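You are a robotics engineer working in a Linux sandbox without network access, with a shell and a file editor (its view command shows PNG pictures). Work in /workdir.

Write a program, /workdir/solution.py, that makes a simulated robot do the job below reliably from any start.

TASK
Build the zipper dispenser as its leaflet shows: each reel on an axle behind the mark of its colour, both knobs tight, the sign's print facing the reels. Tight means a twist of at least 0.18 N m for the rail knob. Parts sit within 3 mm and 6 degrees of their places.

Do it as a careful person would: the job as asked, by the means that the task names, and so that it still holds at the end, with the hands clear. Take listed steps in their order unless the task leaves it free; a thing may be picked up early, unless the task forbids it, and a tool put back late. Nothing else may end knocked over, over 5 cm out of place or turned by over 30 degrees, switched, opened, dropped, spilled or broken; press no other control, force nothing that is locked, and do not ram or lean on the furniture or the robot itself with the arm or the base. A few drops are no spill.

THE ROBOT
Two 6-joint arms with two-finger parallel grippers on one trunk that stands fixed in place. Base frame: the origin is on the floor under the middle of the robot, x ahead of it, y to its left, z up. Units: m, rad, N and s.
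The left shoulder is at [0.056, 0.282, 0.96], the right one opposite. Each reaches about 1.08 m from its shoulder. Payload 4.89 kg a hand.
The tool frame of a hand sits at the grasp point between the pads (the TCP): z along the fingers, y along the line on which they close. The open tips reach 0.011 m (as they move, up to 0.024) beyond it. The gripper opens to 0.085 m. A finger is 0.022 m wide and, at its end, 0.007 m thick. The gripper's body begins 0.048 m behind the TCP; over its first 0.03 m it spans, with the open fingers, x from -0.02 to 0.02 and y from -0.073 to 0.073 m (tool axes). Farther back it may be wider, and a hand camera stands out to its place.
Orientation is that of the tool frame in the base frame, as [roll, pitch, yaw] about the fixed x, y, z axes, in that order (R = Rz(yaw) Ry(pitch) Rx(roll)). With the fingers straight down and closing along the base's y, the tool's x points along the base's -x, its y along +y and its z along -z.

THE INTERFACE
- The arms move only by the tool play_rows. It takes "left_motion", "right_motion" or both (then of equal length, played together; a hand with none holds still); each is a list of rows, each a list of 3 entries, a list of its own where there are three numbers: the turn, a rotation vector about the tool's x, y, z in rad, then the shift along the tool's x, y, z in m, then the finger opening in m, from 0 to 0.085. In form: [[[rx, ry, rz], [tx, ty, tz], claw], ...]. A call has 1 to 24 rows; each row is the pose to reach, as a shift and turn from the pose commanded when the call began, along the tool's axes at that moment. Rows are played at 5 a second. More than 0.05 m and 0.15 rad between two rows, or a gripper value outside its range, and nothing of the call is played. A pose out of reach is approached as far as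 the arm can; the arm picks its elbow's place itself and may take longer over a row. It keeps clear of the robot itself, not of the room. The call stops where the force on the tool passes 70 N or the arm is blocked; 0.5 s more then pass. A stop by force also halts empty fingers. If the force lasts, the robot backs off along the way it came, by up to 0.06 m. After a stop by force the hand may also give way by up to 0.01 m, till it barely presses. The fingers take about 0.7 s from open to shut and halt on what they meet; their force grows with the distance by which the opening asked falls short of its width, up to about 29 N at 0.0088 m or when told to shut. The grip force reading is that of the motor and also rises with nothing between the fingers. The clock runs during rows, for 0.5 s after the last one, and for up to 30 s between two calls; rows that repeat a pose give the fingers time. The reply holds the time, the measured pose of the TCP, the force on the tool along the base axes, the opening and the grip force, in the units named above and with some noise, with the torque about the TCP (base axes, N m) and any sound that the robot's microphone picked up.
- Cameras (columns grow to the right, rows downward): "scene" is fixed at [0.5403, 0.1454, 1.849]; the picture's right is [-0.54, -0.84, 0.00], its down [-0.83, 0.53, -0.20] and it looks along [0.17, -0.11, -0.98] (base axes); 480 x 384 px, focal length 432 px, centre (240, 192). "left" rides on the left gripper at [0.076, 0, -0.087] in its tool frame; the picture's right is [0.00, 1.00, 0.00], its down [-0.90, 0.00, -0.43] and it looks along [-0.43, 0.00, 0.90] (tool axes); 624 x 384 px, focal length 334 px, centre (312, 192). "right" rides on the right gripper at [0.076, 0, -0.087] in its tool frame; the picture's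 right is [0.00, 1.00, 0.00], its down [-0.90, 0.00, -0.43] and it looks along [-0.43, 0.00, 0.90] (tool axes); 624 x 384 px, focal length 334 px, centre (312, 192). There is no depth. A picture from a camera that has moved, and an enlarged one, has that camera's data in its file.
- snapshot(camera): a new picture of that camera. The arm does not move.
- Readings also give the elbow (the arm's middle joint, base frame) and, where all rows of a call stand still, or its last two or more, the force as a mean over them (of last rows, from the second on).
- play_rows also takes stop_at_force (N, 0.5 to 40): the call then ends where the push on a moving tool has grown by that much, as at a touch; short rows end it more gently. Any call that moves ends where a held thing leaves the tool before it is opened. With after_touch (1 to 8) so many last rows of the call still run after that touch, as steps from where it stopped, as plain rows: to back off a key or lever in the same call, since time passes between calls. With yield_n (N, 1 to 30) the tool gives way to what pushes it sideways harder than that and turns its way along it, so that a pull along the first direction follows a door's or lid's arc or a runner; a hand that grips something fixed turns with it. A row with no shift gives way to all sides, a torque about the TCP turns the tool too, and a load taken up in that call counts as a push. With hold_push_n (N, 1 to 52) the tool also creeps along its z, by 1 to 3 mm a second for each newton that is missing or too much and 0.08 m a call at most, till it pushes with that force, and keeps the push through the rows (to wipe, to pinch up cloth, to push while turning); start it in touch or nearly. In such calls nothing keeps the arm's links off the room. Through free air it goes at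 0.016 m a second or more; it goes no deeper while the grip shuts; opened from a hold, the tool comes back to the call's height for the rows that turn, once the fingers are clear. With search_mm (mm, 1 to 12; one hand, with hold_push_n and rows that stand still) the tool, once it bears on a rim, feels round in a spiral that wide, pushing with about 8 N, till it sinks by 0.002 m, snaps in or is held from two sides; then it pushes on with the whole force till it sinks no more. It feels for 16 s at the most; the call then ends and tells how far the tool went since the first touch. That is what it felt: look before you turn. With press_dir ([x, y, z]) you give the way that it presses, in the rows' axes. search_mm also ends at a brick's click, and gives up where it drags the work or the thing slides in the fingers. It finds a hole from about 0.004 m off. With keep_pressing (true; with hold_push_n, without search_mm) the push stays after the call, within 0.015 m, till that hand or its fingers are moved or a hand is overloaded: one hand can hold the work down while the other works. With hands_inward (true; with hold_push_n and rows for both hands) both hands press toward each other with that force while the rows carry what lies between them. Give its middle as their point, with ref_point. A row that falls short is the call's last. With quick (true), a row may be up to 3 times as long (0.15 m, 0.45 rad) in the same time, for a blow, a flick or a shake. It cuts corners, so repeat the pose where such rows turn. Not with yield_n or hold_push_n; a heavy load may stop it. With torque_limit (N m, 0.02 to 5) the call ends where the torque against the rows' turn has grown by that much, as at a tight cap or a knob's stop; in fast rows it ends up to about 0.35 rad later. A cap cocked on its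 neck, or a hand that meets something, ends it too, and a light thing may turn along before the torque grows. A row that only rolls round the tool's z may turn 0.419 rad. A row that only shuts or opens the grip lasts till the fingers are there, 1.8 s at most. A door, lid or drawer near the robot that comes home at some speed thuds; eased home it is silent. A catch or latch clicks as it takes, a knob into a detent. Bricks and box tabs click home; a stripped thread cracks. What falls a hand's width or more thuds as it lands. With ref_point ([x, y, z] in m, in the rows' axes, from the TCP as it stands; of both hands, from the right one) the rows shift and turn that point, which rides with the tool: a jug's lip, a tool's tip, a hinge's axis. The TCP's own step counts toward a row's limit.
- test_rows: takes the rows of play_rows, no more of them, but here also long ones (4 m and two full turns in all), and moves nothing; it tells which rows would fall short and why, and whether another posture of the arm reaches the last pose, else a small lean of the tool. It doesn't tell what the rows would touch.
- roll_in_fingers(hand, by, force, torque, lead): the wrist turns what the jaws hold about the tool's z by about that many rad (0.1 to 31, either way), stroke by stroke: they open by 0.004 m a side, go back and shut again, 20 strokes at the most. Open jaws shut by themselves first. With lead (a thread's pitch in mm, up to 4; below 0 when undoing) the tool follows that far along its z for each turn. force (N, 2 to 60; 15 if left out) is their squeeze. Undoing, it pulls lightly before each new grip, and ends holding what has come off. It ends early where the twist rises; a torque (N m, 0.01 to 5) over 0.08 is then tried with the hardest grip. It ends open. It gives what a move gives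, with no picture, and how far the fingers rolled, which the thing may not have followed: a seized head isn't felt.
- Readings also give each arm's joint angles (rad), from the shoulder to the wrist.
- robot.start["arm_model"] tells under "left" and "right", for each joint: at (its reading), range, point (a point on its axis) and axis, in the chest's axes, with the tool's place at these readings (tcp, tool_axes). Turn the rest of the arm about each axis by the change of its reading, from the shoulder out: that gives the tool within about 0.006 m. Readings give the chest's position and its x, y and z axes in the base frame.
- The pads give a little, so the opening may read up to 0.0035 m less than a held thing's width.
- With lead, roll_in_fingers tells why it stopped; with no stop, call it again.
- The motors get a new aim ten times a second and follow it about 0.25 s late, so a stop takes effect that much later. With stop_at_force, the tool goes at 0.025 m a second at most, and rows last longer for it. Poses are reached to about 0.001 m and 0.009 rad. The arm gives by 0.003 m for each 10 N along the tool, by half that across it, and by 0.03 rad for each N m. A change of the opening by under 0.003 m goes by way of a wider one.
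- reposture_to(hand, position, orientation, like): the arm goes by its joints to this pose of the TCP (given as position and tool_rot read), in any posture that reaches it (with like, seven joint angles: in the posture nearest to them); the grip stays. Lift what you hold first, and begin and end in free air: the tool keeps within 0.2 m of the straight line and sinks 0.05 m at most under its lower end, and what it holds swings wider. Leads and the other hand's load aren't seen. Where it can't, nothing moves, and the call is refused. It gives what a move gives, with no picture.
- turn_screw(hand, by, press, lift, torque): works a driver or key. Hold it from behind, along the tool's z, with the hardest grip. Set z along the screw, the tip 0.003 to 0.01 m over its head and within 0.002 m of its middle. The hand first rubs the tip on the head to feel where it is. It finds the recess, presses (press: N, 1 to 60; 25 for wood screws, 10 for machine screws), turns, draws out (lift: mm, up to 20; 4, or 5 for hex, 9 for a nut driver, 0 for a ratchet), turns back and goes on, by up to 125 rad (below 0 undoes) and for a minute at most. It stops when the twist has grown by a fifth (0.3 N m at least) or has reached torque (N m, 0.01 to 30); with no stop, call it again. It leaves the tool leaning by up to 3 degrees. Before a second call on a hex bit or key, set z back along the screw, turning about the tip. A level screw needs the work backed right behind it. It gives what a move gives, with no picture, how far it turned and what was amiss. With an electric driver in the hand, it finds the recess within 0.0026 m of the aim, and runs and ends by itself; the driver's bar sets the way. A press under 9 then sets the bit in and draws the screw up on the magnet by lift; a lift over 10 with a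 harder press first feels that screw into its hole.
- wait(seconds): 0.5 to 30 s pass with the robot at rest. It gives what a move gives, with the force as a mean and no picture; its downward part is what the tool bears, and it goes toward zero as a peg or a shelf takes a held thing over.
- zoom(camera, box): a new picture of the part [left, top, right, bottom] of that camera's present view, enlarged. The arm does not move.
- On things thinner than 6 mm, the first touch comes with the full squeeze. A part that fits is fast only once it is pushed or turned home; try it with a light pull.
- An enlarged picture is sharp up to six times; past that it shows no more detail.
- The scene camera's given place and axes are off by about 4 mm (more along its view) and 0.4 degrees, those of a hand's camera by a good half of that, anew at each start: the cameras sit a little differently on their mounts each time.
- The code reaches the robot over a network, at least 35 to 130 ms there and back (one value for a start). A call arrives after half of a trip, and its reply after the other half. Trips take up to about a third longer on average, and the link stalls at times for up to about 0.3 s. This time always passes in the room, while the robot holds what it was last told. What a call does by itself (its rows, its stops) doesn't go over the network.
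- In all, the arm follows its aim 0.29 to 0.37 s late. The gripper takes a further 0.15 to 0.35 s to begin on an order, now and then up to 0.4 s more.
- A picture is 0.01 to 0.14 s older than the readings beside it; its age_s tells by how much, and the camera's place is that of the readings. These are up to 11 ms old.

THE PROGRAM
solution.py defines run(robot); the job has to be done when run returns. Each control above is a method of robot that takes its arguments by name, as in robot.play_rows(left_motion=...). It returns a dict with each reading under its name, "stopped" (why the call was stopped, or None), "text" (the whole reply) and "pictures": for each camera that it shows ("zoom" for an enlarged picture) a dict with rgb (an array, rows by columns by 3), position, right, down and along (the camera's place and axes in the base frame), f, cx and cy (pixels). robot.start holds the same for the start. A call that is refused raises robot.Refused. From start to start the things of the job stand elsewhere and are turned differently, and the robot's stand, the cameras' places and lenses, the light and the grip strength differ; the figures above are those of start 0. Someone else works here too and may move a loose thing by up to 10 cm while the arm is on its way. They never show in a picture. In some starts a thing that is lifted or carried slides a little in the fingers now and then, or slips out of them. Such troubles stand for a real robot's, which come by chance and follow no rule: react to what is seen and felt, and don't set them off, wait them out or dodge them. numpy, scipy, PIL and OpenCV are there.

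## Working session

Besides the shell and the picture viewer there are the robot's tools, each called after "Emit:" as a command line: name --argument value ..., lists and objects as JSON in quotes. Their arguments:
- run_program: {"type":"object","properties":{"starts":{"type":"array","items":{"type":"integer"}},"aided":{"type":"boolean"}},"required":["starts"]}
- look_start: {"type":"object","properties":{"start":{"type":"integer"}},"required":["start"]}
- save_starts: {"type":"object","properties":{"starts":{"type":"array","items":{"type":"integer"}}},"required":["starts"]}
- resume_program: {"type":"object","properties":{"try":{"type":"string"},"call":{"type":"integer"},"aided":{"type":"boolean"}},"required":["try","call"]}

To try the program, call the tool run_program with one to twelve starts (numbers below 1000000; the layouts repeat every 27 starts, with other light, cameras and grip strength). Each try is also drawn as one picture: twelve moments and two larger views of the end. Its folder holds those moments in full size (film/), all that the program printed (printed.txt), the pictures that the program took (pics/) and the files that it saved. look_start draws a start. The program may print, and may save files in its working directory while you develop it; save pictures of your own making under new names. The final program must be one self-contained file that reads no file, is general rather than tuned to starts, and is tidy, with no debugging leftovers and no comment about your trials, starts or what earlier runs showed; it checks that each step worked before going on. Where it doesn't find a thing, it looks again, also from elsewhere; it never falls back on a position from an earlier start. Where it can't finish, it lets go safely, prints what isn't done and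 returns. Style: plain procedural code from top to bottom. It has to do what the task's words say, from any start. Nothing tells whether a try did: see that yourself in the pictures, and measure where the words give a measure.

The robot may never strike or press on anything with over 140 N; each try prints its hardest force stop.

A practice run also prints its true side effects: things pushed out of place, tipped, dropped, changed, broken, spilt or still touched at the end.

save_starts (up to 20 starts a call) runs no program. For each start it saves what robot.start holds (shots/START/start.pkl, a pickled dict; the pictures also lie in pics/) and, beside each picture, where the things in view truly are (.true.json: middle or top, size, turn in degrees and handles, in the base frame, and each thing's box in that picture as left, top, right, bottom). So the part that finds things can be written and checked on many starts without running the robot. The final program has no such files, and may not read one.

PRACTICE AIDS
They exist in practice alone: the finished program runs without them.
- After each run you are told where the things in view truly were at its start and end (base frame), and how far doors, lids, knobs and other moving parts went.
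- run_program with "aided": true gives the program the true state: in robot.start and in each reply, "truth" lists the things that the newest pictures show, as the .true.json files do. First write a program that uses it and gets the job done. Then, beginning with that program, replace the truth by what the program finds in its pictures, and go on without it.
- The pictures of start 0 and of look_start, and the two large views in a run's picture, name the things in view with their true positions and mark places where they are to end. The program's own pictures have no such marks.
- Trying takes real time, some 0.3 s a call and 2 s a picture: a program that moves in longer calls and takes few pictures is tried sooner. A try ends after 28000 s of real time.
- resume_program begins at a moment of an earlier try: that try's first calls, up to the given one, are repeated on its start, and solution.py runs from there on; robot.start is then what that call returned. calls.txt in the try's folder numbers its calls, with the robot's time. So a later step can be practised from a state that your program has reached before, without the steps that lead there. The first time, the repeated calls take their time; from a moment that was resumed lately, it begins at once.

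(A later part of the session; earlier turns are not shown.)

```bash
cd /workdir; cat src/p2_vision.py
```

```text
# ---------------------------------------------------------------- pictures

def make_view(picture, camera, blockers=(), opening=None):
    """A picture with its camera's pose and the solids that block its sight."""
    axes = np.c_[picture["right"], picture["down"], picture["along"]]
    given = pose(Rotation.from_matrix(axes).as_matrix(), picture["position"])
    f, rgb = picture["f"], np.asarray(picture["rgb"])
    return {"camera": camera, "given": given, "pose": given @ STATE["mount"][camera], "rgb": rgb,
            "K": np.array([[f, 0, picture["cx"] - 0.5], [0, f, picture["cy"] - 0.5], [0, 0, 1]]),
            "tones": cv2.GaussianBlur(np.log(rgb.astype(np.float32) + 25), (0, 0), 0.7),
            "blockers": list(blockers), "opening": opening}


def project(view, points):
    p = (points - view["pose"][:3, 3]) @ view["pose"][:3, :3] @ view["K"].T
    return p[..., :2] / np.maximum(p[..., 2:], 1e-3)


def in_picture(view, pixels, border=3):
    size = np.array(view["rgb"].shape[1::-1])
    return np.all((pixels > border) & (pixels < size - 1 - border), -1)


def sample(image, pixels):
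    flat = np.clip(pixels, -9, 9999).astype(np.float32).reshape(-1, pixels.shape[-2], 2)
    values = cv2.remap(image, flat, None, cv2.INTER_LINEAR, borderMode=cv2.BORDER_REPLICATE)
    return values.reshape(pixels.shape[:-1] + image.shape[2:])


def colour_at(views, points, others=()):
    """The median colour of points over the views that show them, white being 1."""
    found = [np.zeros((0, 3))]
    for view in views:
        pixels = project(view, points)
        free = np.isinf(first_hit(view["blockers"] + list(others), points, view["pose"][:3, 3]))
        colours = sample(view["rgb"], pixels) / STATE["white"][view["camera"]]
        found.append(colours[free & in_picture(view, pixels)])
    found = np.vstack(found)
    return np.median(found, 0) if len(found) else np.full(3, np.nan)


# ------------------------------------------------------------ edge fitting

def visible_edges(part, view, others):
    """The points and directions of a part's edges that a view should show."""
    T, edges, eye = part["pose"], MODELS[part["kind"]]["edges"], view["pose"][:3, 3]
    points, rounding = place(T, edges[:, :3]), edges[:, 12:]
    along, normal1, normal2 = (edges[:, i:i + 3] @ T[:3, :3].T for i in (3, 6, 9))
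    sight, outward = unit(eye - points), normal1 + normal2
    front1, front2 = (normal1 * sight).sum(1) > 0.05, (normal2 * sight).sum(1) > 0.05
    grazing = unit(np.cross(along, sight))
    grazing[(grazing * outward).sum(1) < 0] *= -1
    points = points + rounding * np.where((front1 & front2)[:, None], unit(outward), grazing)
    seen = (front1 | front2 | ~outward.any(1)) & (np.abs((along * sight).sum(1)) < 0.97)
    seen &= in_picture(view, project(view, points), 5)
    points, along = points[seen], along[seen]
    seen = np.isinf(first_hit(solids_of(part), points, eye, -0.45 * MM))
    seen &= np.isinf(first_hit(view["blockers"] + list(others), points, eye, 1.5 * MM))
    return points[seen], along[seen]


def match_edges(part, view, reach, others=()):
    """Looks across each edge for a step in tone, up to reach (m) from it.

    Gives the points, each one's miss (m), how the miss changes as the point
    moves, the size of a pixel there, and whether a step was found.
    """
    points, along = visible_edges(part, view, others)
    if not len(points):
        return points, np.zeros(0), points, np.zeros(0), np.zeros(0, bool)
    pixels = project(view, points)
    tangent = unit(project(view, points + along * MM) - pixels)
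    normal = tangent[:, ::-1] * (1, -1)
    pixel = (points - view["pose"][:3, 3]) @ view["pose"][:3, 2] / view["K"][0, 0]
    span = max(2.0, reach / np.median(pixel))
    steps = np.arange(-np.ceil(span) - 1.5, np.ceil(span) + 1.6, 0.5)
    line = pixels[:, None] + normal[:, None] * steps[:, None]
    strips = [sample(view["tones"], line + k * tangent[:, None]) for k in (-2, -1, 0, 1, 2)]
    profile = sum(strips) / 5
    slope = np.linalg.norm(profile[:, 2:] - profile[:, :-2], axis=-1)
    sideways = np.linalg.norm(strips[4] - strips[0], axis=-1)[:, 2:-2] / 4
    before, here, after, steps = slope[:, :-2], slope[:, 1:-1], slope[:, 2:], steps[2:-2]
    peaks = (here >= before) & (here > after) & (here > 0.018) & (sideways < 0.6 * here)
    worth = peaks * np.sqrt(np.minimum(here, 0.3)) * np.exp(-(steps / span) ** 2)
    at = np.arange(len(points)), worth.argmax(1)
    bend = np.minimum(before[at] - 2 * here[at] + after[at], -1e-6)
    miss = (steps[at[1]] + np.clip(0.25 * (before[at] - after[at]) / bend, -0.5, 0.5)) * pixel
    rate = np.stack([((project(view, points + 1e-5 * e) - pixels) * normal).sum(1)
                     for e in np.eye(3)], 1) / 1e-5 * pixel[:, None]
    return points, miss, rate, pixel, worth[at] > 0


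def edge_equations(part, view, reach, others, about):
    """Weighted rows that tie a small motion of the part to its edges' misses."""
    points, miss, rate, pixel, found = match_edges(part, view, reach, others)
    rows = np.c_[rate, np.cross(points - about, rate)]
    noise = np.hypot(0.5 * pixel, 0.2 * MM)
    return rows[found], miss[found], noise[found], np.maximum(reach / 2.5, noise[found] * 0.7)


def solve_edges(rows, miss, noise, tolerance, stiffness, pull):
    """The robust least-squares step, with a spring toward the first guess."""
    step = np.zeros(rows.shape[1])
    for _ in range(4):
        weight = 0.3 / noise ** 2 / (1 + ((miss - rows @ step) / tolerance) ** 2) ** 2
        weighted = rows.T * weight
        step = np.linalg.solve(weighted @ rows + stiffness, weighted @ miss + stiffness @ pull)
    return step


def fit(part, views, reach=3 * MM, others=(), slack=(0.01,) * 3 + (0.2,) * 3, axes=np.eye(4)):
    """The part moved so that its edges lie on those in the views.

    slack tells how far it may shift along and turn about the given axes.
    """
    first, part = part, dict(part)
    spin = np.kron(np.eye(2), axes[:3, :3])
    stiffness = spin @ np.diag(1 / np.square(slack)) @ spin.T
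    for r in np.maximum(reach * np.array([1, 1, 0.7, 0.5, 0.35, 0.25, 0.1]), 0.6 * MM):
        about = middle_of(part)
        equations = zip(*[edge_equations(part, view, r, others, about) for view in views])
        pull = np.r_[middle_of(first) - about, turn_vector(first["pose"] @ inv(part["pose"]))]
        step = solve_edges(*map(np.concatenate, equations), stiffness, pull)
        part["pose"] = nudged(part["pose"], step, about)
    part["support"] = support(part, views, others)
    return part


def support(part, views, others=()):
    """The share of a part's visible edges that the views bear out."""
    good = total = 0
    for view in views:
        _, miss, _, pixel, found = match_edges(part, view, 1.2 * MM, others)
        good += (found & (np.abs(miss) < np.hypot(0.7 * pixel, 0.35 * MM))).sum()
        total += len(found)
    return good / (total + 10)


def calibrate(views, reaches):
    """Fits the base's pose and both hand cameras' mounts to views of the base."""
    base = STATE["base"]
    stiffness = np.diag(1 / np.square([0.05] * 3 + [0.002, 0.002, 0.2] + ([0.002] * 3 + [0.003] * 3) * 2))
    for reach in reaches:
        about, equations = base["pose"][:3, 3], []
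        for view in views:
            rows, *rest = edge_equations(base, view, reach, (), about)
            wide, R = np.c_[rows, np.zeros((len(rows), 12))], view["pose"][:3, :3]
            moment = rows[:, 3:] + np.cross(about - view["pose"][:3, 3], rows[:, :3])
            column = 6 + 6 * HANDS.index(view["camera"])
            wide[:, column:column + 6] = -np.c_[rows[:, :3] @ R, moment @ R]
            equations.append([wide] + rest)
        pull = np.r_[np.zeros(3), np.cross(base["pose"][:3, 2], EZ), np.concatenate(
            [-np.r_[STATE["mount"][h][:3, 3], turn_vector(STATE["mount"][h])] for h in HANDS])]
        rows, miss, noise, tolerance = map(np.concatenate, zip(*equations))
        step = solve_edges(rows, miss, 6 * noise, 1.5 * tolerance, stiffness, pull)
        base["pose"] = nudged(base["pose"], step[:6], about)
        for hand, own in zip(HANDS, step[6:].reshape(2, 6)):
            STATE["mount"][hand] = STATE["mount"][hand] @ shift(own[:3]) @ turn(own[3:])
        for view in views:
            view["pose"] = view["given"] @ STATE["mount"][view["camera"]]
    border = np.array([np.add(m, (sx * 7, y, 0)) for m in MARKS for sx in (1, -1) for y in (-8, 0, 8)])
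    for hand in HANDS:
        own = [view for view in views if view["camera"] == hand and view["K"][0, 0] > 400]
        STATE["white"][hand] = STATE["white"][hand] * colour_at(own, place(base["pose"], border * MM))
    return support(base, views)


def search_base(views):
    """A rough pose of the base: where the views look most like a drawing of it."""
    cell, size, origin = 0.004, 85, np.array([0.3, -0.8])
    x, y = (np.indices((size * 4, size * 4)) - size * 2 + 0.5) * cell / 4 / MM
    drawing = np.where((np.abs(x) < 81) & (np.abs(y) < 145), 0.3, 0.4)
    for places, half_x, half_y, tone in ((MORTISES, 18, 7, 0.0), ([SIGN_SLOT], 3, 80, 0.0),
                                         (MARKS, 8, 15, 0.9), (MARKS, 5.5, 12.5, 0.5)):
        for px, py, _ in places:
            drawing[(np.abs(x - px) < half_x) & (np.abs(y - py) < half_y)] = tone
    drawing = cv2.resize(drawing.astype(np.float32), (size, size), interpolation=cv2.INTER_AREA)
    drawing -= cv2.GaussianBlur(drawing, (0, 0), 4)
    grid = np.moveaxis(np.indices((250, 400)), 0, -1) * cell + origin
    best = (-1, None)
    for z in np.arange(0.70, 0.86, 0.01):
        points = np.dstack([grid, np.full(grid.shape[:2], z)])
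        total, count = 0, 0
        for view in views:
            pixels = project(view, points)
            tones = sample(cv2.GaussianBlur(view["tones"].mean(2), (0, 0), 0.8), pixels)
            shown = in_picture(view, pixels) & (sample(clear_mask(view), pixels) > 0)
            total, count = total + shown * (tones - cv2.GaussianBlur(tones, (0, 0), 4)), count + shown
        plan = (total / np.maximum(count, 1)).astype(np.float32)
        plan += np.float32(0.02) * np.sign(np.sin(grid[..., 0] * 700) * np.sin(grid[..., 1] * 700))
        for yaw in np.arange(-45, 46, 3):
            turned = ndimage.rotate(drawing, yaw, reshape=False, order=1)
            _, score, _, at = cv2.minMaxLoc(cv2.matchTemplate(plan, turned, cv2.TM_CCOEFF_NORMED))
            if score > best[0]:
                middle = origin + (np.array(at[::-1]) + (size - 1) / 2) * cell
                best = score, shift([*middle, z]) @ turn(np.radians(yaw) * EZ)
    return best


# -------------------------------------------------------------- height map

CELL = 0.002
MAP_CORNER = np.array([-0.34, -0.72, -0.06])
MAP_CELLS = (350, 720, 130)


def clear_mask(view):
    """The pixels that the camera's own fingers leave free."""
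    mask = np.ones(view["rgb"].shape[:2], np.uint8)
    if view["opening"] is not None:
        tool = view["pose"] @ inv(CAMERA)
        for solid in moved(tool, finger_solids(view["opening"])):
            corners = project(view, skin([solid], 1.0)).astype(np.int32)
            cv2.fillConvexPoly(mask, cv2.convexHull(corners), 0)
    return cv2.erode(mask, np.ones((21, 21), np.uint8))


def stereo_depths(a, b):
    """A view straight down from a with the depths that it shares with b (0: none)."""
    eye, f, size = a["pose"][:3, 3], 334.0, (960, 700)
    baseline = distance(a["pose"], b["pose"])
    x = (b["pose"][:3, 3] - eye) / baseline
    y = unit(np.cross(-EZ, x))
    down = {"pose": pose(np.c_[x, y, np.cross(x, y)], eye),
            "K": np.array([[f, 0, size[0] / 2 + 70], [0, f, size[1] / 2], [0, 0, 1]])}
    least = f * baseline / (eye[2] + 0.1)
    images, masks = [], []
    for view, slide in ((a, 0), (b, least)):
        K = down["K"] + slide * np.outer(EX, EZ)
        warp = K @ down["pose"][:3, :3].T @ view["pose"][:3, :3] @ inv(view["K"])
        images.append(cv2.warpPerspective(view["rgb"], warp, size, flags=cv2.INTER_CUBIC,
                                          borderMode=cv2.BORDER_REPLICATE))
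        masks.append(cv2.warpPerspective(clear_mask(view), warp, size, flags=cv2.INTER_NEAREST))
    matcher = cv2.StereoSGBM_create(0, 176, 5, P1=300, P2=2000, disp12MaxDiff=1, preFilterCap=15,
                                    uniquenessRatio=10, speckleWindowSize=60, speckleRange=1,
                                    mode=cv2.STEREO_SGBM_MODE_SGBM_3WAY)
    disparity = matcher.compute(*images) / np.float32(16)
    row, column = np.indices(disparity.shape)
    shared = masks[0] & masks[1][row, np.clip(column - disparity, 0, size[0] - 1).astype(int)]
    down["depths"] = np.where((disparity > 0) & (shared > 0), f * baseline / (disparity + least), 0).astype(np.float32)
    return down


def cell_points(heights):
    """The middles of the map's cells, at these heights."""
    xy = (np.moveaxis(np.indices(heights.shape), 0, -1) + 0.5) * CELL + STATE["corner"][:2]
    return np.dstack([xy, heights])


def cells_of(points):
    index = np.floor((points[..., :2] - STATE["corner"][:2]) / CELL).astype(int)
    return np.clip(index[..., 0], 0, MAP_CELLS[0] - 1), np.clip(index[..., 1], 0, MAP_CELLS[1] - 1)


def stereo_heights(views):
    """The height of the top surface in each cell; NaN where none was seen."""
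    pairs = [stereo_depths(a, b) for a, b in itertools.combinations(views, 2)
             if a["camera"] == b["camera"] and 0.06 < distance(a["pose"], b["pose"]) < 0.14]
    votes = np.zeros(MAP_CELLS, np.uint8)
    for pair in pairs:
        row, column = np.nonzero(pair["depths"])
        rays = np.c_[column, row, np.ones(len(row))] @ inv(pair["K"]).T
        points = place(pair["pose"], rays * pair["depths"][row, column, None])
        index = np.floor((points - STATE["corner"]) / CELL).astype(int)
        votes[tuple(index[np.all((index >= 0) & (index < MAP_CELLS), 1)].T)] += 1
    votes = ndimage.correlate1d(votes.astype(np.uint16), [1, 2, 1], 2)
    votes = ndimage.correlate1d(ndimage.correlate1d(votes, [1, 1, 1], 0), [1, 1, 1], 1)
    i, j, k = np.nonzero(((votes >= 10) & (votes >= ndimage.maximum_filter1d(votes, 5, 2)))[..., 1:-1])
    below, at, above = (votes[i, j, k + n].astype(float) for n in range(3))
    level = k + 1 + 0.5 * (below - above) / np.minimum(below - 2 * at + above, -1)
    points = STATE["corner"] + (np.c_[i, j, level] + 0.5) * CELL
    # A surface counts where more pairs see it than see through it.
    seen, through = np.zeros((2, len(points)))
    for pair in pairs:
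        column, row = np.clip(project(pair, points) + 0.5, 0, np.array(pair["depths"].shape[::-1]) - 1).astype(int).T
        beyond = pair["depths"][row, column] - (points - pair["pose"][:3, 3]) @ pair["pose"][:3, 2]
        seen += np.abs(beyond) < 4 * MM
        through += beyond > 8 * MM
    real = (seen >= 2) & (seen > 0.7 * through)
    heights = np.zeros(MAP_CELLS[:2], np.float32)
    np.maximum.at(heights, (i[real], j[real]), points[real, 2])
    return np.where(ndimage.binary_opening(heights > 0, np.ones((2, 2))), heights, np.nan)


def map_colours(views, heights):
    """The colour of each cell, from the three views that stand most nearly over it."""
    points = cell_points(heights)
    away, colours = [], []
    for view in views:
        pixels = project(view, points)
        shown = in_picture(view, pixels) & (sample(clear_mask(view), pixels) > 0)
        aside = np.linalg.norm(points[..., :2] - view["pose"][:2, 3], axis=-1)
        away.append(np.where(shown, aside, 9).astype(np.float32))
        colours.append((sample(view["rgb"], pixels) / STATE["white"][view["camera"]]).astype(np.float16))
    nearest = np.argsort(away, axis=0)[:3]
    return np.median(np.take_along_axis(np.array(colours), nearest[..., None], 0).astype(np.float32), 0)


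def disc(radius):
    cells = int(round(radius / CELL))
    return cv2.getStructuringElement(cv2.MORPH_ELLIPSE, (2 * cells + 1, 2 * cells + 1))


def filled(heights):
    """Heights with each gap taken from the nearest seen cell, and how far that is."""
    away, nearest = ndimage.distance_transform_edt(np.isnan(heights), return_indices=True)
    return heights[tuple(nearest)], away * CELL


def is_green(colours):
    r, g, b = np.moveaxis(colours, -1, 0)
    return (g > 1.1 * r) & (g > 1.08 * b) & (g > 0.18)


def make_map(views):
    """Heights and colours of the bench, with the tray and bench made flat."""
    seen = stereo_heights(views)
    tray = STATE["base"]["pose"][2, 3] - BASE_HEIGHT * MM
    bench = np.median(seen[seen < tray - 3 * MM])
    heights, away = filled(seen)
    heights = cv2.medianBlur(heights, 3)
    top = ndimage.binary_opening(np.abs(seen - bench) < 4 * MM, disc(0.012))
    on_bench = np.zeros(top.shape, np.uint8)
    cv2.fillConvexPoly(on_bench, cv2.convexHull(cv2.findNonZero(top.astype(np.uint8))), 1)
    behind = cell_points(heights)[..., 0] > STATE["base"]["pose"][0, 3] + 0.1
    heights[(away > 0) & (on_bench == 0) & ~behind] = bench
    felt = is_green(map_colours(views, np.full_like(heights, tray)))
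    level = np.where(ndimage.binary_opening(heights > tray - 4 * MM, disc(0.02)), tray, bench)
    heights = np.where(felt & (heights < tray + 0.03), np.minimum(heights, level), heights)
    heights = np.maximum(heights, bench).astype(np.float32)
    # What stands unseen at the back may be tall.
    unseen = np.where(behind, np.minimum(2.2 * np.maximum(away - 4 * MM, 0), bench + 0.3 - heights), 0)
    return {"heights": heights, "unseen": unseen.astype(np.float32), "known": away < 3 * MM,
            "colours": map_colours(views, heights), "bench": bench, "tray": tray, "views": views,
            "left_end": cell_points(heights)[..., 1][top].max()}


# ----------------------------------------------------------- finding parts

def top_of(solids, xy):
    """The height of solids over points of the plane; -inf beside them."""
    high = np.c_[xy, np.full(len(xy), 2.0)]
    return 2.0 - 4.0 * first_hit(solids, high, high - 4.0 * EZ)


def resting_turns(kind):
    """The ways a part may lie or lean, before it is turned about the vertical."""
    about_x, about_y = {
        "upright": (range(0, 181, 12), range(12, 180, 12)),
        "reel": ((0, 15, 30, 60, 75, 90), ()), "axle": ((90,), ()), "knob": ((0, 90), ()),
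        "rail": ((0,), (90, 180)), "sign": ((0,), (-8, -4, 4, 8, 90))}[kind]
    return [turn(np.radians(a) * EX) for a in about_x] + [turn(np.radians(a) * EY) for a in about_y]


def could_be(kind, colours):
    """The cells whose colour suits this kind of part."""
    r, g, b = np.moveaxis(colours, -1, 0)
    most, least = colours.max(-1), colours.min(-1)
    if kind == "upright":
        return (r > 1.04 * g) & (r > 1.25 * b)
    if kind == "knob":
        return (most < 0.42) & (most - least < 0.07)
    if kind in ("axle", "rail"):
        return (most > 0.38) & (most - least < 0.2 * most) & ~is_green(colours)
    return ~is_green(colours) | (kind == "sign")


def stencil(kind, T):
    """Cell offsets under a turned part with its heights there, and the same round it."""
    solids = moved(T, MODELS[kind]["solids"])
    corners = skin(solids, 1.0)
    size = (np.abs(corners[:, :2]).max(0) / CELL).astype(int) + 7
    offsets = np.moveaxis(np.indices(2 * size + 1), 0, -1) - size
    top = top_of(solids, offsets.reshape(-1, 2) * CELL).reshape(offsets.shape[:2])
    away, nearest = ndimage.distance_transform_edt(np.isinf(top), return_indices=True)
    top = top[tuple(nearest)]
    under = (away == 0) & (top > cv2.dilate(top, np.ones((3, 3))) - 6 * MM)
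    picks = []
    for mask, heights in ((under, top), ((away > 2.4) & (away < 3.6), top)):
        keep = np.random.default_rng(0).permutation(mask.sum())[:90]
        picks += [offsets[mask][keep], heights[mask][keep]]
    return picks + [corners[:, 2].min()]


def stencil_scores(kind, T, seeds, suits):
    """How well the turned part explains the map at each seed cell, and its height there."""
    heights, known = STATE["map"]["heights"], STATE["map"]["known"]
    under, top, around, rim, lowest = stencil(kind, T)
    under, around = (tuple(np.moveaxis(np.clip(seeds[:, None] + o, 0, np.array(MAP_CELLS[:2]) - 1), -1, 0))
                     for o in (under, around))
    rest = heights[under] - top
    z = np.median(rest, 1)
    tolerance = 4 * MM if kind == "upright" else 6 * MM
    fits = np.where(known[under], np.exp(-((rest - z[:, None]) / tolerance) ** 2), 0.5) * suits[under]
    apart = (heights[around] < z[:, None] + rim - 7 * MM) | ~suits[around]
    return fits.mean(1) * apart.mean(1) * (z + lowest > STATE["map"]["bench"] - 7 * MM), z


def nearest_views(views, point, count):
    shown = [v for v in views if in_picture(v, project(v, point), 25)
             and sample(clear_mask(v), project(v, point)[None])[0]]
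    return sorted(shown, key=lambda v: np.linalg.norm(v["pose"][:2, 3] - point[:2]))[:count]


def guesses_for(kind, taken):
    """The poses of a part that best explain the map, several for each likely place."""
    heights, suits = STATE["map"]["heights"], could_be(kind, STATE["map"]["colours"])
    points = cell_points(heights)
    suits &= gap_to(taken, points) > 3 * MM
    least = {"reel": 0.018, "sign": 0.06}.get(kind, 0.007)
    raised = suits & (heights > STATE["map"]["bench"] + least) & STATE["map"]["known"]
    raised = ndimage.binary_opening(raised, np.ones((2, 2)))
    raised &= np.indices(raised.shape).sum(0) % 2 == 0
    seeds = np.argwhere(raised)
    centre = shift(-MODELS[kind]["solids"][0][0][:3, 3])
    step = {"rail": 2, "sign": 3}.get(kind, 10)
    best = []
    for rest in resting_turns(kind):
        symmetric = MODELS[kind]["round"] and abs(rest[2, 2]) > 0.99
        for yaw in np.radians(np.arange(0, 1 if symmetric else 360 if kind == "upright" else 180, step)):
            T = turn(yaw * EZ) @ rest @ centre
            thinned = seeds[seeds[:, 0] % 2 == 0] if kind in ("upright", "reel") else seeds
            score, z = stencil_scores(kind, T, thinned, suits)
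            for n in np.argsort(-score)[:40]:
                if score[n] > 0.2:
                    best.append((score[n], shift([*points[tuple(thinned[n])][:2], z[n]]) @ T))
    guesses = []
    for score, T in sorted(best, key=lambda found: -found[0]):
        part = {"kind": kind, "pose": T, "likeness": score}
        near = [g for g in guesses if np.linalg.norm(middle_of(g) - middle_of(part)) < 0.03]
        alike = [g for g in near if offness(part, g["pose"])[1] < 0.3 and offness(part, g["pose"])[0] < 6 * MM]
        if not alike and len(near) < 8 and (not near or score > 0.6 * near[0]["likeness"]):
            guesses.append(part)
        if len(guesses) > 80:
            break
    return guesses


def offness(part, target):
    """By how far and by what angle a part is off a pose, its symmetry aside."""
    model = MODELS[part["kind"]]
    same = target @ np.array(model["same"])
    if model["round"]:
        angles = np.arccos(np.clip(same[:, :3, 2] @ part["pose"][:3, 2], -1, 1))
    else:
        angles = angle(same, part["pose"])
    return distance(target, part["pose"]), angles.min()


def search_parts(kind, count, others):
    """Up to count parts of a kind in the map, apart from the known others."""
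    taken = [solid for other in others for solid in solids_of(other)]
    fitted = []
    for guess in guesses_for(kind, taken):
        views = nearest_views(STATE["map"]["views"], middle_of(guess), 8)
        if views:
            fitted.append(fit(guess, views, 4 * MM, taken, (0.004,) * 3 + (0.1,) * 3))
    found = []
    for part in sorted(fitted, key=lambda p: -p["support"] - 0.3 * p["likeness"]):
        inside = place(part["pose"], 0.8 * skin(MODELS[kind]["solids"], 0.01))
        if all((gap_to(solids_of(other), inside) < 0).mean() < 0.05 for other in found + list(others)):
            found.append(part)
    return found[:count]
```

```bash
cd /workdir; cat dev/vt.py dev/t3.py dev/lib1.py dev/e2.py tr.py
```

```text
import sys,pickle,time,glob,os
os.environ['OMP_NUM_THREADS']='1'
for f in sorted(glob.glob('/workdir/src/p*.py')): exec(compile(open(f).read(),f,'exec'))
from PIL import Image
np.set_printoptions(precision=2,suppress=True,linewidth=200)
def save(ims,cols=1,name='/tmp/a.png'):
    w=max(i.shape[1] for i in ims);h=max(i.shape[0] for i in ims)
    M=np.zeros((h*((len(ims)+cols-1)//cols),w*cols,3),np.uint8)
    for k,i in enumerate(ims):
        if i.ndim==2: i=np.dstack([i]*3)
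        M[(k//cols)*h:(k//cols)*h+i.shape[0],(k%cols)*w:(k%cols)*w+i.shape[1]]=i
    Image.fromarray(M).save(name)
def hcol(H):
    im=cv2.applyColorMap(np.clip((np.nan_to_num(H,nan=0.72)-0.72)*1750,0,255).astype(np.uint8),cv2.COLORMAP_TURBO)[::-1,::-1,::-1].copy()
    return im
def ccol(C): return np.clip(C*220,0,255).astype(np.uint8)[::-1,::-1].copy()
def reset():
    STATE.clear();STATE.update(mount={c:np.eye(4) for c in HANDS+('scene',)},white={c:np.full(3,200.) for c in HANDS+('scene',)})
def draw(view,parts,others=(),k=1):
    im=cv2.resize(view['rgb'],None,fx=k,fy=k,interpolation=cv2.INTER_CUBIC)
    for part in parts:
        pts,miss,_,pix,found=match_edges(part,view,1.2*MM,others)
        ok=found&(np.abs(miss)<np.hypot(0.7*pix,0.35*MM))
        for p,o in zip((project(view,pts)+0.5)*k-0.5,ok): cv2.circle(im,tuple(int(round(x*16)) for x in p),16,(0,255,0) if o else (255,0,0),-1,cv2.LINE_AA,4)
    return im
exec(open('/workdir/dev/vt.py').read())
ims=[]
for s in map(int,sys.argv[1:]):
    st,SV,H,C=pickle.load(open(f'map_{s}.pkl','rb'));STATE.update(st);t=time.time()
    M=STATE['map']=make_map(SV);print(s,time.time()-t,M['bench'],M['left_end']-st['base']['pose'][1,3])
    pickle.dump(dict(STATE),open(f'st_{s}.pkl','wb'))
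    ims+=[cv2.resize(i,None,fx=1.3,fy=1.3) for i in (hcol(M['heights']+M['unseen']),)]
save(ims,2,f'/tmp/m{sys.argv[1]}.png')
import numpy as np, time, pickle
import cv2
from scipy.spatial.transform import Rotation as Rot
S = {}
def pose(R=None,p=(0,0,0)):
    T=np.eye(4)
    if R is not None: T[:3,:3]=R
    T[:3,3]=p
    return T
def inv(T): return pose(T[:3,:3].T,-T[:3,:3].T@T[:3,3])
def rv(v): return Rot.from_rotvec(v).as_matrix()
def unit(v):
    v=np.asarray(v,float); return v/np.linalg.norm(v,axis=-1,keepdims=True)
def apply(T,P): return np.asarray(P)@T[:3,:3].T+T[:3,3]
def tool(h):
    r=S['r']; return pose(Rot.from_euler('xyz',r[h+'_tool_rot']).as_matrix(),r[h+'_position'])
def joints(h): return np.array(S['r'][h+'_joint angles'],float)[[0,1,3,4,5,6]]
def call(name,**kw):
    r=getattr(S['robot'],name)(**kw)
    if 'left_position' in r or 'right_position' in r: S['r']={**S['r'],**r}
    return r
UP,FORE,SIDE,W2,W3=0.425,0.392,0.134,0.1,0.242
ROOT=np.array([0.06,-0.42,0.96])
RANGE=np.array([[-2.96706, 2.96706], [-1.65806, 1.95477], [0.03491, 2.86234], [-1.15192, 4.76475], [-2.96706, 2.96706], [-3.05433, 3.05433]])
MIR=np.diag([1.,-1,1,1])
def ik(h,G):
    G=np.asarray(G)
    if h=='left': G=MIR@G@MIR
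    z=G[...,:3,2];x=G[...,:3,0]
    p=G[...,:3,3]-W3*z-ROOT
    q1=np.arctan2(p[...,1],p[...,0])-np.arcsin(np.clip(SIDE/np.hypot(p[...,0],p[...,1]),-1,1))
    er=np.stack([np.cos(q1),np.sin(q1),0*q1],-1); el=np.stack([-np.sin(q1),np.cos(q1),0*q1],-1)
    a=unit(np.cross(z,el)+1e-9)
    w=p-W2*a; r=(w*er).sum(-1);hh=w[...,2]
    c=(r*r+hh*hh-UP**2-FORE**2)/(2*UP*FORE)
    q3=np.arccos(np.clip(c,-1,1))
    q2=np.arctan2(r,hh)-np.arctan2(FORE*np.sin(q3),UP+FORE*np.cos(q3))
    q4=q2+q3+np.arctan2(a[...,2],(a*er).sum(-1))
    q5=np.arccos(np.clip((z*el).sum(-1),-1,1))
    q6=np.arctan2((np.cross(x,a)*z).sum(-1),-(a*x).sum(-1))
    q=np.stack([q1,q2,q3,q4,q5,q6],-1)
    ok=np.all((q>RANGE[:,0]+0.08)&(q<RANGE[:,1]-0.08),-1)&(q3>0.3)&(np.abs(q5-np.pi/2)<1.25)
    return q,ok
def fk(h,q):
    q1,q2,q3,q4,q5,q6=q
    er=np.array([np.cos(q1),np.sin(q1),0]);el=np.array([-np.sin(q1),np.cos(q1),0]);ez=np.array([0,0,1.])
    e=ROOT+UP*(np.sin(q2)*er+np.cos(q2)*ez)
    w=e+FORE*(np.sin(q2+q3)*er+np.cos(q2+q3)*ez)
    f=q4-q2-q3; a=np.cos(f)*er+np.sin(f)*ez
    z=np.sin(q5)*np.cross(el,a)+np.cos(q5)*el
    x=-np.cos(q6)*a-np.sin(q6)*np.cross(z,a)
    T=pose(np.c_[x,np.cross(z,x),z],w+SIDE*el+W2*a+W3*z)
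    return MIR@T@MIR if h=='left' else T
def rows_of(T0,Ts,claw):
    out=[]
    for T in Ts:
        D=inv(T0)@T
        out.append([Rot.from_matrix(D[:3,:3]).as_rotvec().tolist(),D[:3,3].tolist(),float(claw)])
    return out
def play(h,Ts,**kw):
    for i in range(0,len(Ts),24):
        r=call('play_rows',**{h+'_motion':rows_of(tool(h),Ts[i:i+24],S['claw'][h])},**kw)
        if r['stopped']: print('stopped',r['stopped']); break
    return r
def goto(h,G,claw=None,**kw):
    if claw is not None: S['claw'][h]=claw
    q0=joints(h);q1,ok=ik(h,G)
    if not ok:
        print('no ik',h,G[:3,3]); return None
    A=tool(h)
    n=1
    while True:
        Ts=[]
        for s in np.arange(1,n+1)/n:
            T=fk(h,q0+(q1-q0)*s); T[2,3]=max(T[2,3],A[2,3]+(G[2,3]-A[2,3])*s); Ts.append(T)
        Ts[-1]=G
        P=[A]+Ts
        if all(np.linalg.norm(a[:3,3]-b[:3,3])<0.04 and Rot.from_matrix(a[:3,:3].T@b[:3,:3]).magnitude()<0.13 for a,b in zip(P,P[1:])): break
        n+=1
    return play(h,Ts+[G],**kw)
def line(h,G,claw=None,step=0.02,astep=0.1,extra=1,**kw):
    if claw is not None: S['claw'][h]=claw
    A=tool(h); w=Rot.from_matrix(A[:3,:3].T@G[:3,:3]).as_rotvec()
    n=int(max(1,np.ceil(np.linalg.norm(G[:3,3]-A[:3,3])/step),np.ceil(np.linalg.norm(w)/astep)))
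    Ts=[pose(A[:3,:3]@rv(w*s),A[:3,3]+(G[:3,3]-A[:3,3])*s) for s in np.arange(1,n+1)/n]+[G]*extra
    return play(h,Ts,**kw)
DOWN=np.diag([-1.,1,-1])
def Rz(a): return rv([0,0,a])
def Ry(a): return rv([0,a,0])
def Rx(a): return rv([a,0,0])
CAM=pose(np.c_[[0,1,0],[-0.9033,0,-0.4291],[-0.4291,0,0.9033]],[0.076,0,-0.087])
def view_poses(eye,target,lift=0.2):
    z=unit(np.array(target)-eye); x=unit(np.cross([1,0,0.01],z))
    R=np.c_[x,np.cross(z,x),z]
    return np.array([pose(R@Rz(a)@Rx(-lift),eye)@inv(CAM) for a in np.arange(24)*np.pi/12])
def view(h,eye,target,q6=None,lift=0.2):
    G=view_poses(np.array(eye,float),target,lift); q,ok=ik(h,G)
    if not ok.any(): print('no view',h,eye); return None
    q0=joints(h)
    c=np.abs(q-q0).sum(1) if q6 is None else np.abs(q[:,5]-q6)
    return goto(h,G[np.argmin(c+1e3*~ok)])
def shot(h,k=1,c=(312,124),tag=''):
    if k==1: p=call('snapshot',camera=h)['pictures'][h]
    else:
        w,hh=624/k,384/k
        l=min(max(c[0]-w/2,0),624-w);t=min(max(c[1]-hh/2,0),384-hh)
        p=call('zoom',camera=h,box=[l,t,l+w,t+hh])['pictures']['zoom']
    p=dict(p,cam=h,tag=tag,tool=tool(h) if h!='scene' else None)
    S['shots'].append(p); return p
def dump(name='shots.pkl'):
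    pickle.dump(S['shots'],open(name,'wb'))
def init(robot):
    S['robot']=robot;S['r']=dict(robot.start);S['shots']=[]
    S['claw']={h:float(min(0.085,robot.start[h+'_grip_width'])) for h in ('left','right')}
def run(robot):
    init(robot); t0=time.time()
    ref=[t for t in robot.start['truth'] if t['name'].startswith('black')][0]['centre']
    B=np.array([ref[0]+0.066,ref[1]-0.225,0.77])
    park={'left':pose(DOWN,[0.45,0.55,1.1]),'right':pose(DOWN,[0.45,-0.55,1.1])}
    goto('left',park['left'],0.0)
    S['claw']['right']=0.0
    for h,s in (('right',-1),('left',1)):
        for d,q6 in [((-0.2,0.05,0.28),0),((-0.05,0.2,0.28),-1.5),((-0.02,0.05,0.33),-2.8),((-0.12,0.12,0.3),1.5),((0.0,0.1,0.32),2.8),((-0.2,-0.08,0.26),0.5)]:
            if view(h,B+np.array(d)*[1,s,1],B,q6) is not None: shot(h,1.5,tag='cal')
        ys=np.arange(-0.55,0.01,0.11) if h=='right' else np.arange(0.06,0.45,0.12)
        for i,y in enumerate(ys):
            for x in [-0.2,-0.08,0.04,0.16][::(-1)**i]:
                e=B+[x,y,0.36]
                if view(h,e,B+[x*0.8,y,0],lift=0.1) is not None: shot(h,1,tag='survey')
        goto(h,park[h])
    print(time.time()-t0)
    dump()
import json,glob,pickle,sys
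import numpy as np
for s in sys.argv[1:]:
    st=pickle.load(open(f'shots/{s}/start.pkl','rb'))
    T={}
    for f in sorted(glob.glob(f'shots/{s}/pics/*.true.json')):
        for t in json.load(open(f))['things']:
            T[(t['name'],tuple(t['centre']))]=t
    print('== start',s,'L',st['left_position'],'R',st['right_position'],'cam',st['pictures']['scene']['position'],st['pictures']['scene']['f'],st['pictures']['left']['f'],st['pictures']['right']['f'], st['chest position'])
    ref=[t for t in T.values() if t['name'].startswith('black')][0]
    print('   black',ref['centre'],ref['yaw'])
    for t in T.values():
        d=np.round(np.array(t['centre'])-ref['centre'],3)
        if 'upright' in t['name'] or 'rail' in t['name'] or 'knob' in t['name'] or 'sign' in t['name'] or 'base' in t['name']:
            print('  ',t['name'],t['centre'],'rel',d[:2],t['yaw'],t['tilt'],t['foot_top_z'])
```

View /workdir/start0/pics/000_scene.png

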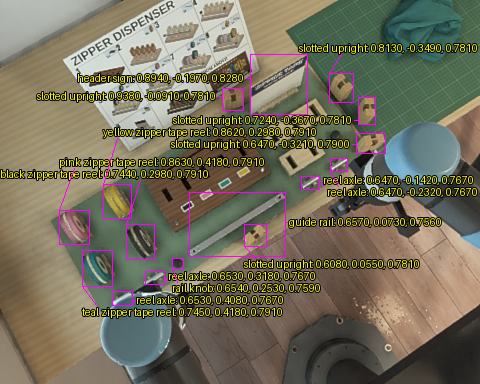

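```bash
cd /workdir; python3 tr.py 0 1 4 5 6 7 8 9 10; cat shots/0/pics/000_scene.true.json | head -c 1500; cat dev/t2.py; ls pics | head -30
```

```text
== start 0 L [0.555, 0.2714, 1.0648] R [0.5461, -0.126, 1.0684] cam [0.5403 0.1454 1.849 ] 432.0 334.1 334.1 [0.0, 0.0001, 0.9599]
   black [0.744, 0.298, 0.791] 180.0
   slotted upright [0.724, -0.367, 0.781] rel [-0.02  -0.665] 57.0 0 [0.74, 0.822]
   slotted upright [0.813, -0.349, 0.781] rel [ 0.069 -0.647] 94.0 0 [0.74, 0.822]
   slotted upright [0.938, -0.091, 0.781] rel [ 0.194 -0.389] -18.0 0 [0.74, 0.822]
   slotted upright [0.608, 0.055, 0.781] rel [-0.136 -0.243] 8.0 0 [0.74, 0.822]
   slotted upright [0.647, -0.321, 0.79] rel [-0.097 -0.619] 159.0 0 [0.749, 0.831]
   guide rail [0.657, 0.073, 0.756] rel [-0.087 -0.225] -90.0 0 [0.749, 0.763]
   header sign [0.894, -0.197, 0.828] rel [ 0.15  -0.495] -90.0 3 [0.753, 0.903]
   rail knob [0.654, 0.253, 0.759] rel [-0.09  -0.045] -90.0 0 [0.749, 0.769]
== start 1 L [0.6575, 0.1952, 1.0258] R [0.6123, -0.3299, 1.0344] cam [ 0.537  -0.3205  1.7843] 365.4 334.1 334.1 [0.0, 0.0, 0.9601]
   black [0.794, 0.198, 0.791] 180.0
   slotted upright [1.035, -0.314, 0.781] rel [ 0.241 -0.512] 148.0 0 [0.74, 0.822]
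   slotted upright [0.987, -0.389, 0.781] rel [ 0.193 -0.587] 164.0 0 [0.74, 0.822]
   slotted upright [0.86, -0.407, 0.791] rel [ 0.066 -0.605] -16.0 3 [0.748, 0.833]
   slotted upright [0.652, -0.191, 0.781] rel [-0.142 -0.389] 14.0 0 [0.74, 0.822]
   slotted upright [0.77, -0.426, 0.79] rel [-0.024 -0.624] 58.0 0 [0.749, 0.831]
   guide rail [0.707, -0.027, 0.756] rel [-0.087 -0.225] -90.0 0 [0.749, 0.763]
   header sign [0.944, -0.297, 0.828] rel [ 0.15  -0.495] -90.0 3 [0.753, 0.903]
   rail knob [0.704, 0.153, 0.759] rel [-0.09  -0.045] -90.0 0 [0.749, 0.769]
== start 4 L [0.5804, 0.2511, 1.0218] R [0.6515, -0.4296, 1.0636] cam [0.5544 0.0885 1.8148] 421.6 334.1 334.1 [-0.0, 0.0, 0.9599]
   black [0.744, 0.198, 0.791] -180.0
   slotted upright [0.81, -0.45, 0.781] rel [ 0.066 -0.648] 10.0 0 [0.74, 0.822]
   slotted upright [0.719, -0.463, 0.781] rel [-0.025 -0.661] 135.0 0 [0.74, 0.822]
   slotted upright [0.951, -0.143, 0.76] rel [ 0.207 -0.341] 28.0 84 [0.744, 0.777]
   slotted upright [0.945, -0.298, 0.781] rel [ 0.201 -0.496] -21.0 0 [0.74, 0.822]
   slotted upright [0.602, -0.141, 0.781] rel [-0.142 -0.339] -179.0 0 [0.74, 0.822]
   guide rail [0.657, -0.027, 0.756] rel [-0.087 -0.225] -90.0 0 [0.749, 0.763]
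   header sign [0.894, -0.297, 0.828] rel [ 0.15  -0.495] -90.0 3 [0.753, 0.903]
   rail knob [0.654, 0.153, 0.759] rel [-0.09  -0.045] -90.0 0 [0.749, 0.769]
== start 5 L [0.5057, 0.3201, 1.0692] R [0.6862, -0.2642, 1.0278] cam [0.5577 0.0397 1.833 ] 421.0 334.1 334.1 [0.0, -0.0003, 0.9601]
   black [0.744, 0.298, 0.791] 180.0
   slotted upright [0.973, -0.247, 0.781] rel [ 0.229 -0.545] -64.0 0 [0.74, 0.822]
   slotted upright [0.738, -0.366, 0.781] rel [-0.006 -0.664] -97.0 0 [0.74, 0.822]
   slotted upright [0.642, -0.303, 0.79] rel [-0.102 -0.601] 91.0 0 [0.749, 0.831]
   slotted upright [0.717, -0.132, 0.792] rel [-0.027 -0.43 ] -90.0 0 [0.751, 0.833]
   slotted upright [0.742, -0.245, 0.778] rel [-0.002 -0.543] -85.0 92 [0.757, 0.798]
   guide rail [0.657, 0.073, 0.756] rel [-0.087 -0.225] -90.0 0 [0.749, 0.763]
   header sign [0.894, -0.197, 0.828] rel [ 0.15  -0.495] -90.0 3 [0.753, 0.903]
   rail knob [0.654, 0.253, 0.759] rel [-0.09  -0.045] -90.0 0 [0.749, 0.769]
== start 6 L [0.5325, 0.3049, 1.0158] R [0.5945, -0.2397, 1.0758] cam [ 0.3278 -0.0136  1.7882] 475.5 334.1 334.1 [0.0, 0.0001, 0.96]
   black [0.744, 0.298, 0.791] 180.0
   slotted upright [0.607, -0.332, 0.781] rel [-0.137 -0.63 ] 34.0 0 [0.74, 0.822]
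   slotted upright [0.859, -0.31, 0.79] rel [ 0.115 -0.608] 76.0 0 [0.749, 0.831]
   slotted upright [0.969, -0.037, 0.779] rel [ 0.225 -0.335] -78.0 53 [0.732, 0.826]
   slotted upright [0.656, -0.398, 0.752] rel [-0.088 -0.696] -118.0 90 [0.74, 0.764]
   guide rail [0.657, 0.073, 0.756] rel [-0.087 -0.225] -90.0 0 [0.749, 0.763]
   header sign [0.894, -0.197, 0.828] rel [ 0.15  -0.495] -90.0 3 [0.753, 0.903]
   rail knob [0.654, 0.253, 0.759] rel [-0.09  -0.045] -90.0 0 [0.749, 0.769]
   rail knob [0.717, -0.272, 0.759] rel [-0.027 -0.57 ] -90.0 0 [0.749, 0.769]
== start 7 L [0.5189, 0.2121, 0.9947] R [0.5932, -0.2511, 1.0709] cam [0.458  0.1605 1.775 ] 412.1 334.1 334.1 [0.0001, -0.0001, 0.9598]
   black [0.744, 0.198, 0.791] 180.0
   slotted upright [0.953, -0.28, 0.781] rel [ 0.209 -0.478] 70.0 0 [0.74, 0.822]
   slotted upright [0.707, -0.446, 0.781] rel [-0.037 -0.644] 94.0 0 [0.74, 0.822]
   slotted upright [0.957, -0.034, 0.754] rel [ 0.213 -0.232] -125.0 93 [0.74, 0.768]
   slotted upright [0.717, -0.232, 0.792] rel [-0.027 -0.43 ] -90.0 0 [0.751, 0.833]
   slotted upright [0.862, -0.364, 0.788] rel [ 0.118 -0.562] 170.0 25 [0.746, 0.831]
   guide rail [0.657, -0.027, 0.756] rel [-0.087 -0.225] -90.0 0 [0.749, 0.763]
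   header sign [0.897, -0.297, 0.828] rel [ 0.153 -0.495] -90.0 6 [0.753, 0.903]
   rail knob [0.654, 0.153, 0.759] rel [-0.09  -0.045] -90.0 0 [0.749, 0.769]
== start 8 L [0.6588, 0.3046, 1.0718] R [0.6719, -0.3352, 1.0358] cam [ 0.4204 -0.0412  1.8214] 456.1 334.1 334.1 [0.0, -0.0, 0.9599]
   black [0.744, 0.298, 0.791] 180.0
   slotted upright [0.891, -0.316, 0.79] rel [ 0.147 -0.614] -90.0 0 [0.749, 0.831]
   slotted upright [0.747, -0.079, 0.786] rel [ 0.003 -0.377] -89.0 35 [0.745, 0.826]
   slotted upright [0.753, -0.347, 0.758] rel [ 0.009 -0.645] -90.0 92 [0.74, 0.775]
   slotted upright [0.658, -0.3, 0.79] rel [-0.086 -0.598] 175.0 0 [0.749, 0.831]
   slotted upright [0.717, -0.197, 0.792] rel [-0.027 -0.495] -90.0 0 [0.751, 0.833]
   guide rail [0.602, -0.083, 0.747] rel [-0.142 -0.381] 93.0 0 [0.74, 0.754]
   header sign [0.894, -0.197, 0.828] rel [ 0.15  -0.495] -90.0 3 [0.753, 0.903]
   rail knob [0.654, 0.253, 0.759] rel [-0.09  -0.045] -90.0 0 [0.749, 0.769]
== start 9 L [0.559, 0.2645, 0.9973] R [0.6564, -0.2582, 1.0723] cam [ 0.5439 -0.0087  1.8418] 414.9 334.1 334.1 [-0.0001, -0.0, 0.9601]
   black [0.744, 0.298, 0.791] 180.0
   slotted upright [0.706, -0.363, 0.781] rel [-0.038 -0.661] -105.0 0 [0.74, 0.822]
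   slotted upright [0.802, -0.197, 0.792] rel [ 0.058 -0.495] -90.0 0 [0.751, 0.833]
   slotted upright [0.945, -0.201, 0.781] rel [ 0.201 -0.499] -9.0 0 [0.74, 0.822]
   slotted upright [0.861, -0.126, 0.787] rel [ 0.117 -0.424] 177.0 32 [0.746, 0.828]
   slotted upright [0.717, -0.197, 0.792] rel [-0.027 -0.495] -90.0 0 [0.751, 0.833]
   guide rail [0.657, 0.073, 0.756] rel [-0.087 -0.225] -90.0 0 [0.749, 0.763]
   header sign [0.897, -0.197, 0.828] rel [ 0.153 -0.495] -90.0 6 [0.753, 0.903]
   rail knob [0.654, 0.253, 0.759] rel [-0.09  -0.045] -90.0 0 [0.749, 0.769]
== start 10 L [0.6794, 0.3129, 1.0662] R [0.6918, -0.2764, 1.0477] cam [ 0.2238 -0.7534  1.2342] 467.8 334.1 334.1 [0.0001, -0.0, 0.9598]
   black [0.744, 0.298, 0.791] 180.0
   slotted upright [0.802, -0.359, 0.781] rel [ 0.058 -0.657] 125.0 0 [0.74, 0.822]
   slotted upright [0.964, 0.059, 0.757] rel [ 0.22  -0.239] 172.0 78 [0.737, 0.777]
   slotted upright [0.69, -0.402, 0.752] rel [-0.054 -0.7  ] -73.0 90 [0.74, 0.764]
   slotted upright [0.851, -0.271, 0.791] rel [ 0.107 -0.569] -100.0 3 [0.748, 0.833]
   slotted upright [0.952, -0.242, 0.781] rel [ 0.208 -0.54 ] -120.0 0 [0.74, 0.822]
   guide rail [0.657, 0.073, 0.756] rel [-0.087 -0.225] -90.0 0 [0.749, 0.763]
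   header sign [0.894, -0.197, 0.828] rel [ 0.15  -0.495] -90.0 3 [0.753, 0.903]
   rail knob [0.654, 0.253, 0.759] rel [-0.09  -0.045] -90.0 0 [0.749, 0.769]
{"time_s": 0.0, "things": [{"name": "slotted upright", "centre": [0.724, -0.367, 0.781], "size": [0.024, 0.05, 0.082], "yaw": 57.0, "tilt": 0, "foot_top_z": [0.74, 0.822], "box": [358, 97, 375, 124]}, {"name": "slotted upright", "centre": [0.813, -0.349, 0.781], "size": [0.024, 0.05, 0.082], "yaw": 94.0, "tilt": 0, "foot_top_z": [0.74, 0.822], "box": [329, 73, 353, 102]}, {"name": "slotted upright", "centre": [0.938, -0.091, 0.781], "size": [0.024, 0.05, 0.082], "yaw": -18.0, "tilt": 0, "foot_top_z": [0.74, 0.822], "box": [222, 88, 243, 110]}, {"name": "slotted upright", "centre": [0.608, 0.055, 0.781], "size": [0.024, 0.05, 0.082], "yaw": 8.0, "tilt": 0, "foot_top_z": [0.74, 0.822], "box": [244, 224, 266, 246]}, {"name": "slotted upright", "centre": [0.647, -0.321, 0.79], "size": [0.024, 0.05, 0.082], "yaw": 159.0, "tilt": 0, "foot_top_z": [0.749, 0.831], "box": [356, 133, 385, 153]}, {"name": "reel axle", "centre": [0.653, 0.408, 0.767], "size": [0.012, 0.012, 0.049], "yaw": 180.0, "tilt": 90, "foot_top_z": [0.761, 0.773], "box": [112, 291, 132, 305]}, {"name": "black zipper tape reel", "centre": [0.744, 0.298, 0.791], "size": [0.084, 0.084, 0.026], "yaw": 180.0, "tilt": 90, "foot_top_z": [0.747, 0.835], "box": [126, 224, 154, 259]}, {"name": "reel axle", "centre": [0.653, 0.318, 0.767], "size": [0.012, 0.012, 0.049], "yaw": 180.0, "tilt": 90, "foot_top_z": [0.761, 0.773], "box": [145, 271, 164, 284]}, {"name": "pink zipper tape reel", "centre": [0.863, 0.418, 0.791], "sizeexec(open('/workdir/dev/vt.py').read())
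ims=[]
for s in (0,1,4,5,6,7,8,9,10):
    reset();st=pickle.load(open(f'/workdir/shots/{s}/start.pkl','rb'))
    sc,T=search_base([make_view(p,c,(),None if c=='scene' else 0.085) for c,p in st['pictures'].items()])
    STATE['base']={'kind':'base','pose':T}
    P=pickle.load(open(f'/workdir/runs/004_start{s}/shots.pkl','rb'))
    V=[dict(make_view(p,p['cam'],moved(p['tool'],finger_solids(0.0)),0.0),tag=p['tag']) for p in P]
    t=time.time()
    calibrate([v for v in V if v['tag']=='cal'],np.array([8,8,6,5,4,3,2,1.5,1,1])*MM)
    for v in V: v['pose']=v['given']@STATE['mount'][v['camera']]
    sup=calibrate(V,np.array([1.5,1,1,1])*MM)
    B=STATE['base']['pose']
    print(s,round(sup,2),B[:3,3]*1000,np.degrees(turn_vector(B)),[np.r_[STATE['mount'][h][:3,3]*1000,np.degrees(turn_vector(STATE['mount'][h]))] for h in HANDS],STATE['white']['left'],STATE['white']['right'],round(time.time()-t,1))
    STATE['corner']=B[:3,3]+MAP_CORNER
    SV=[v for v in V if v['tag']=='survey']
    H=stereo_heights(SV);t1=time.time()-t
    idx=ndimage.distance_transform_edt(np.isnan(H),return_indices=True)[1]
    C=map_colours(SV,H[tuple(idx)]);print(t1,time.time()-t)
    pickle.dump((dict(STATE),SV,H,C),open(f'map_{s}.pkl','wb'))
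    if s in (1,5,6): ims+=[cv2.resize(i,None,fx=1.3,fy=1.3) for i in (hcol(H),ccol(C))]
save(ims,2)
```

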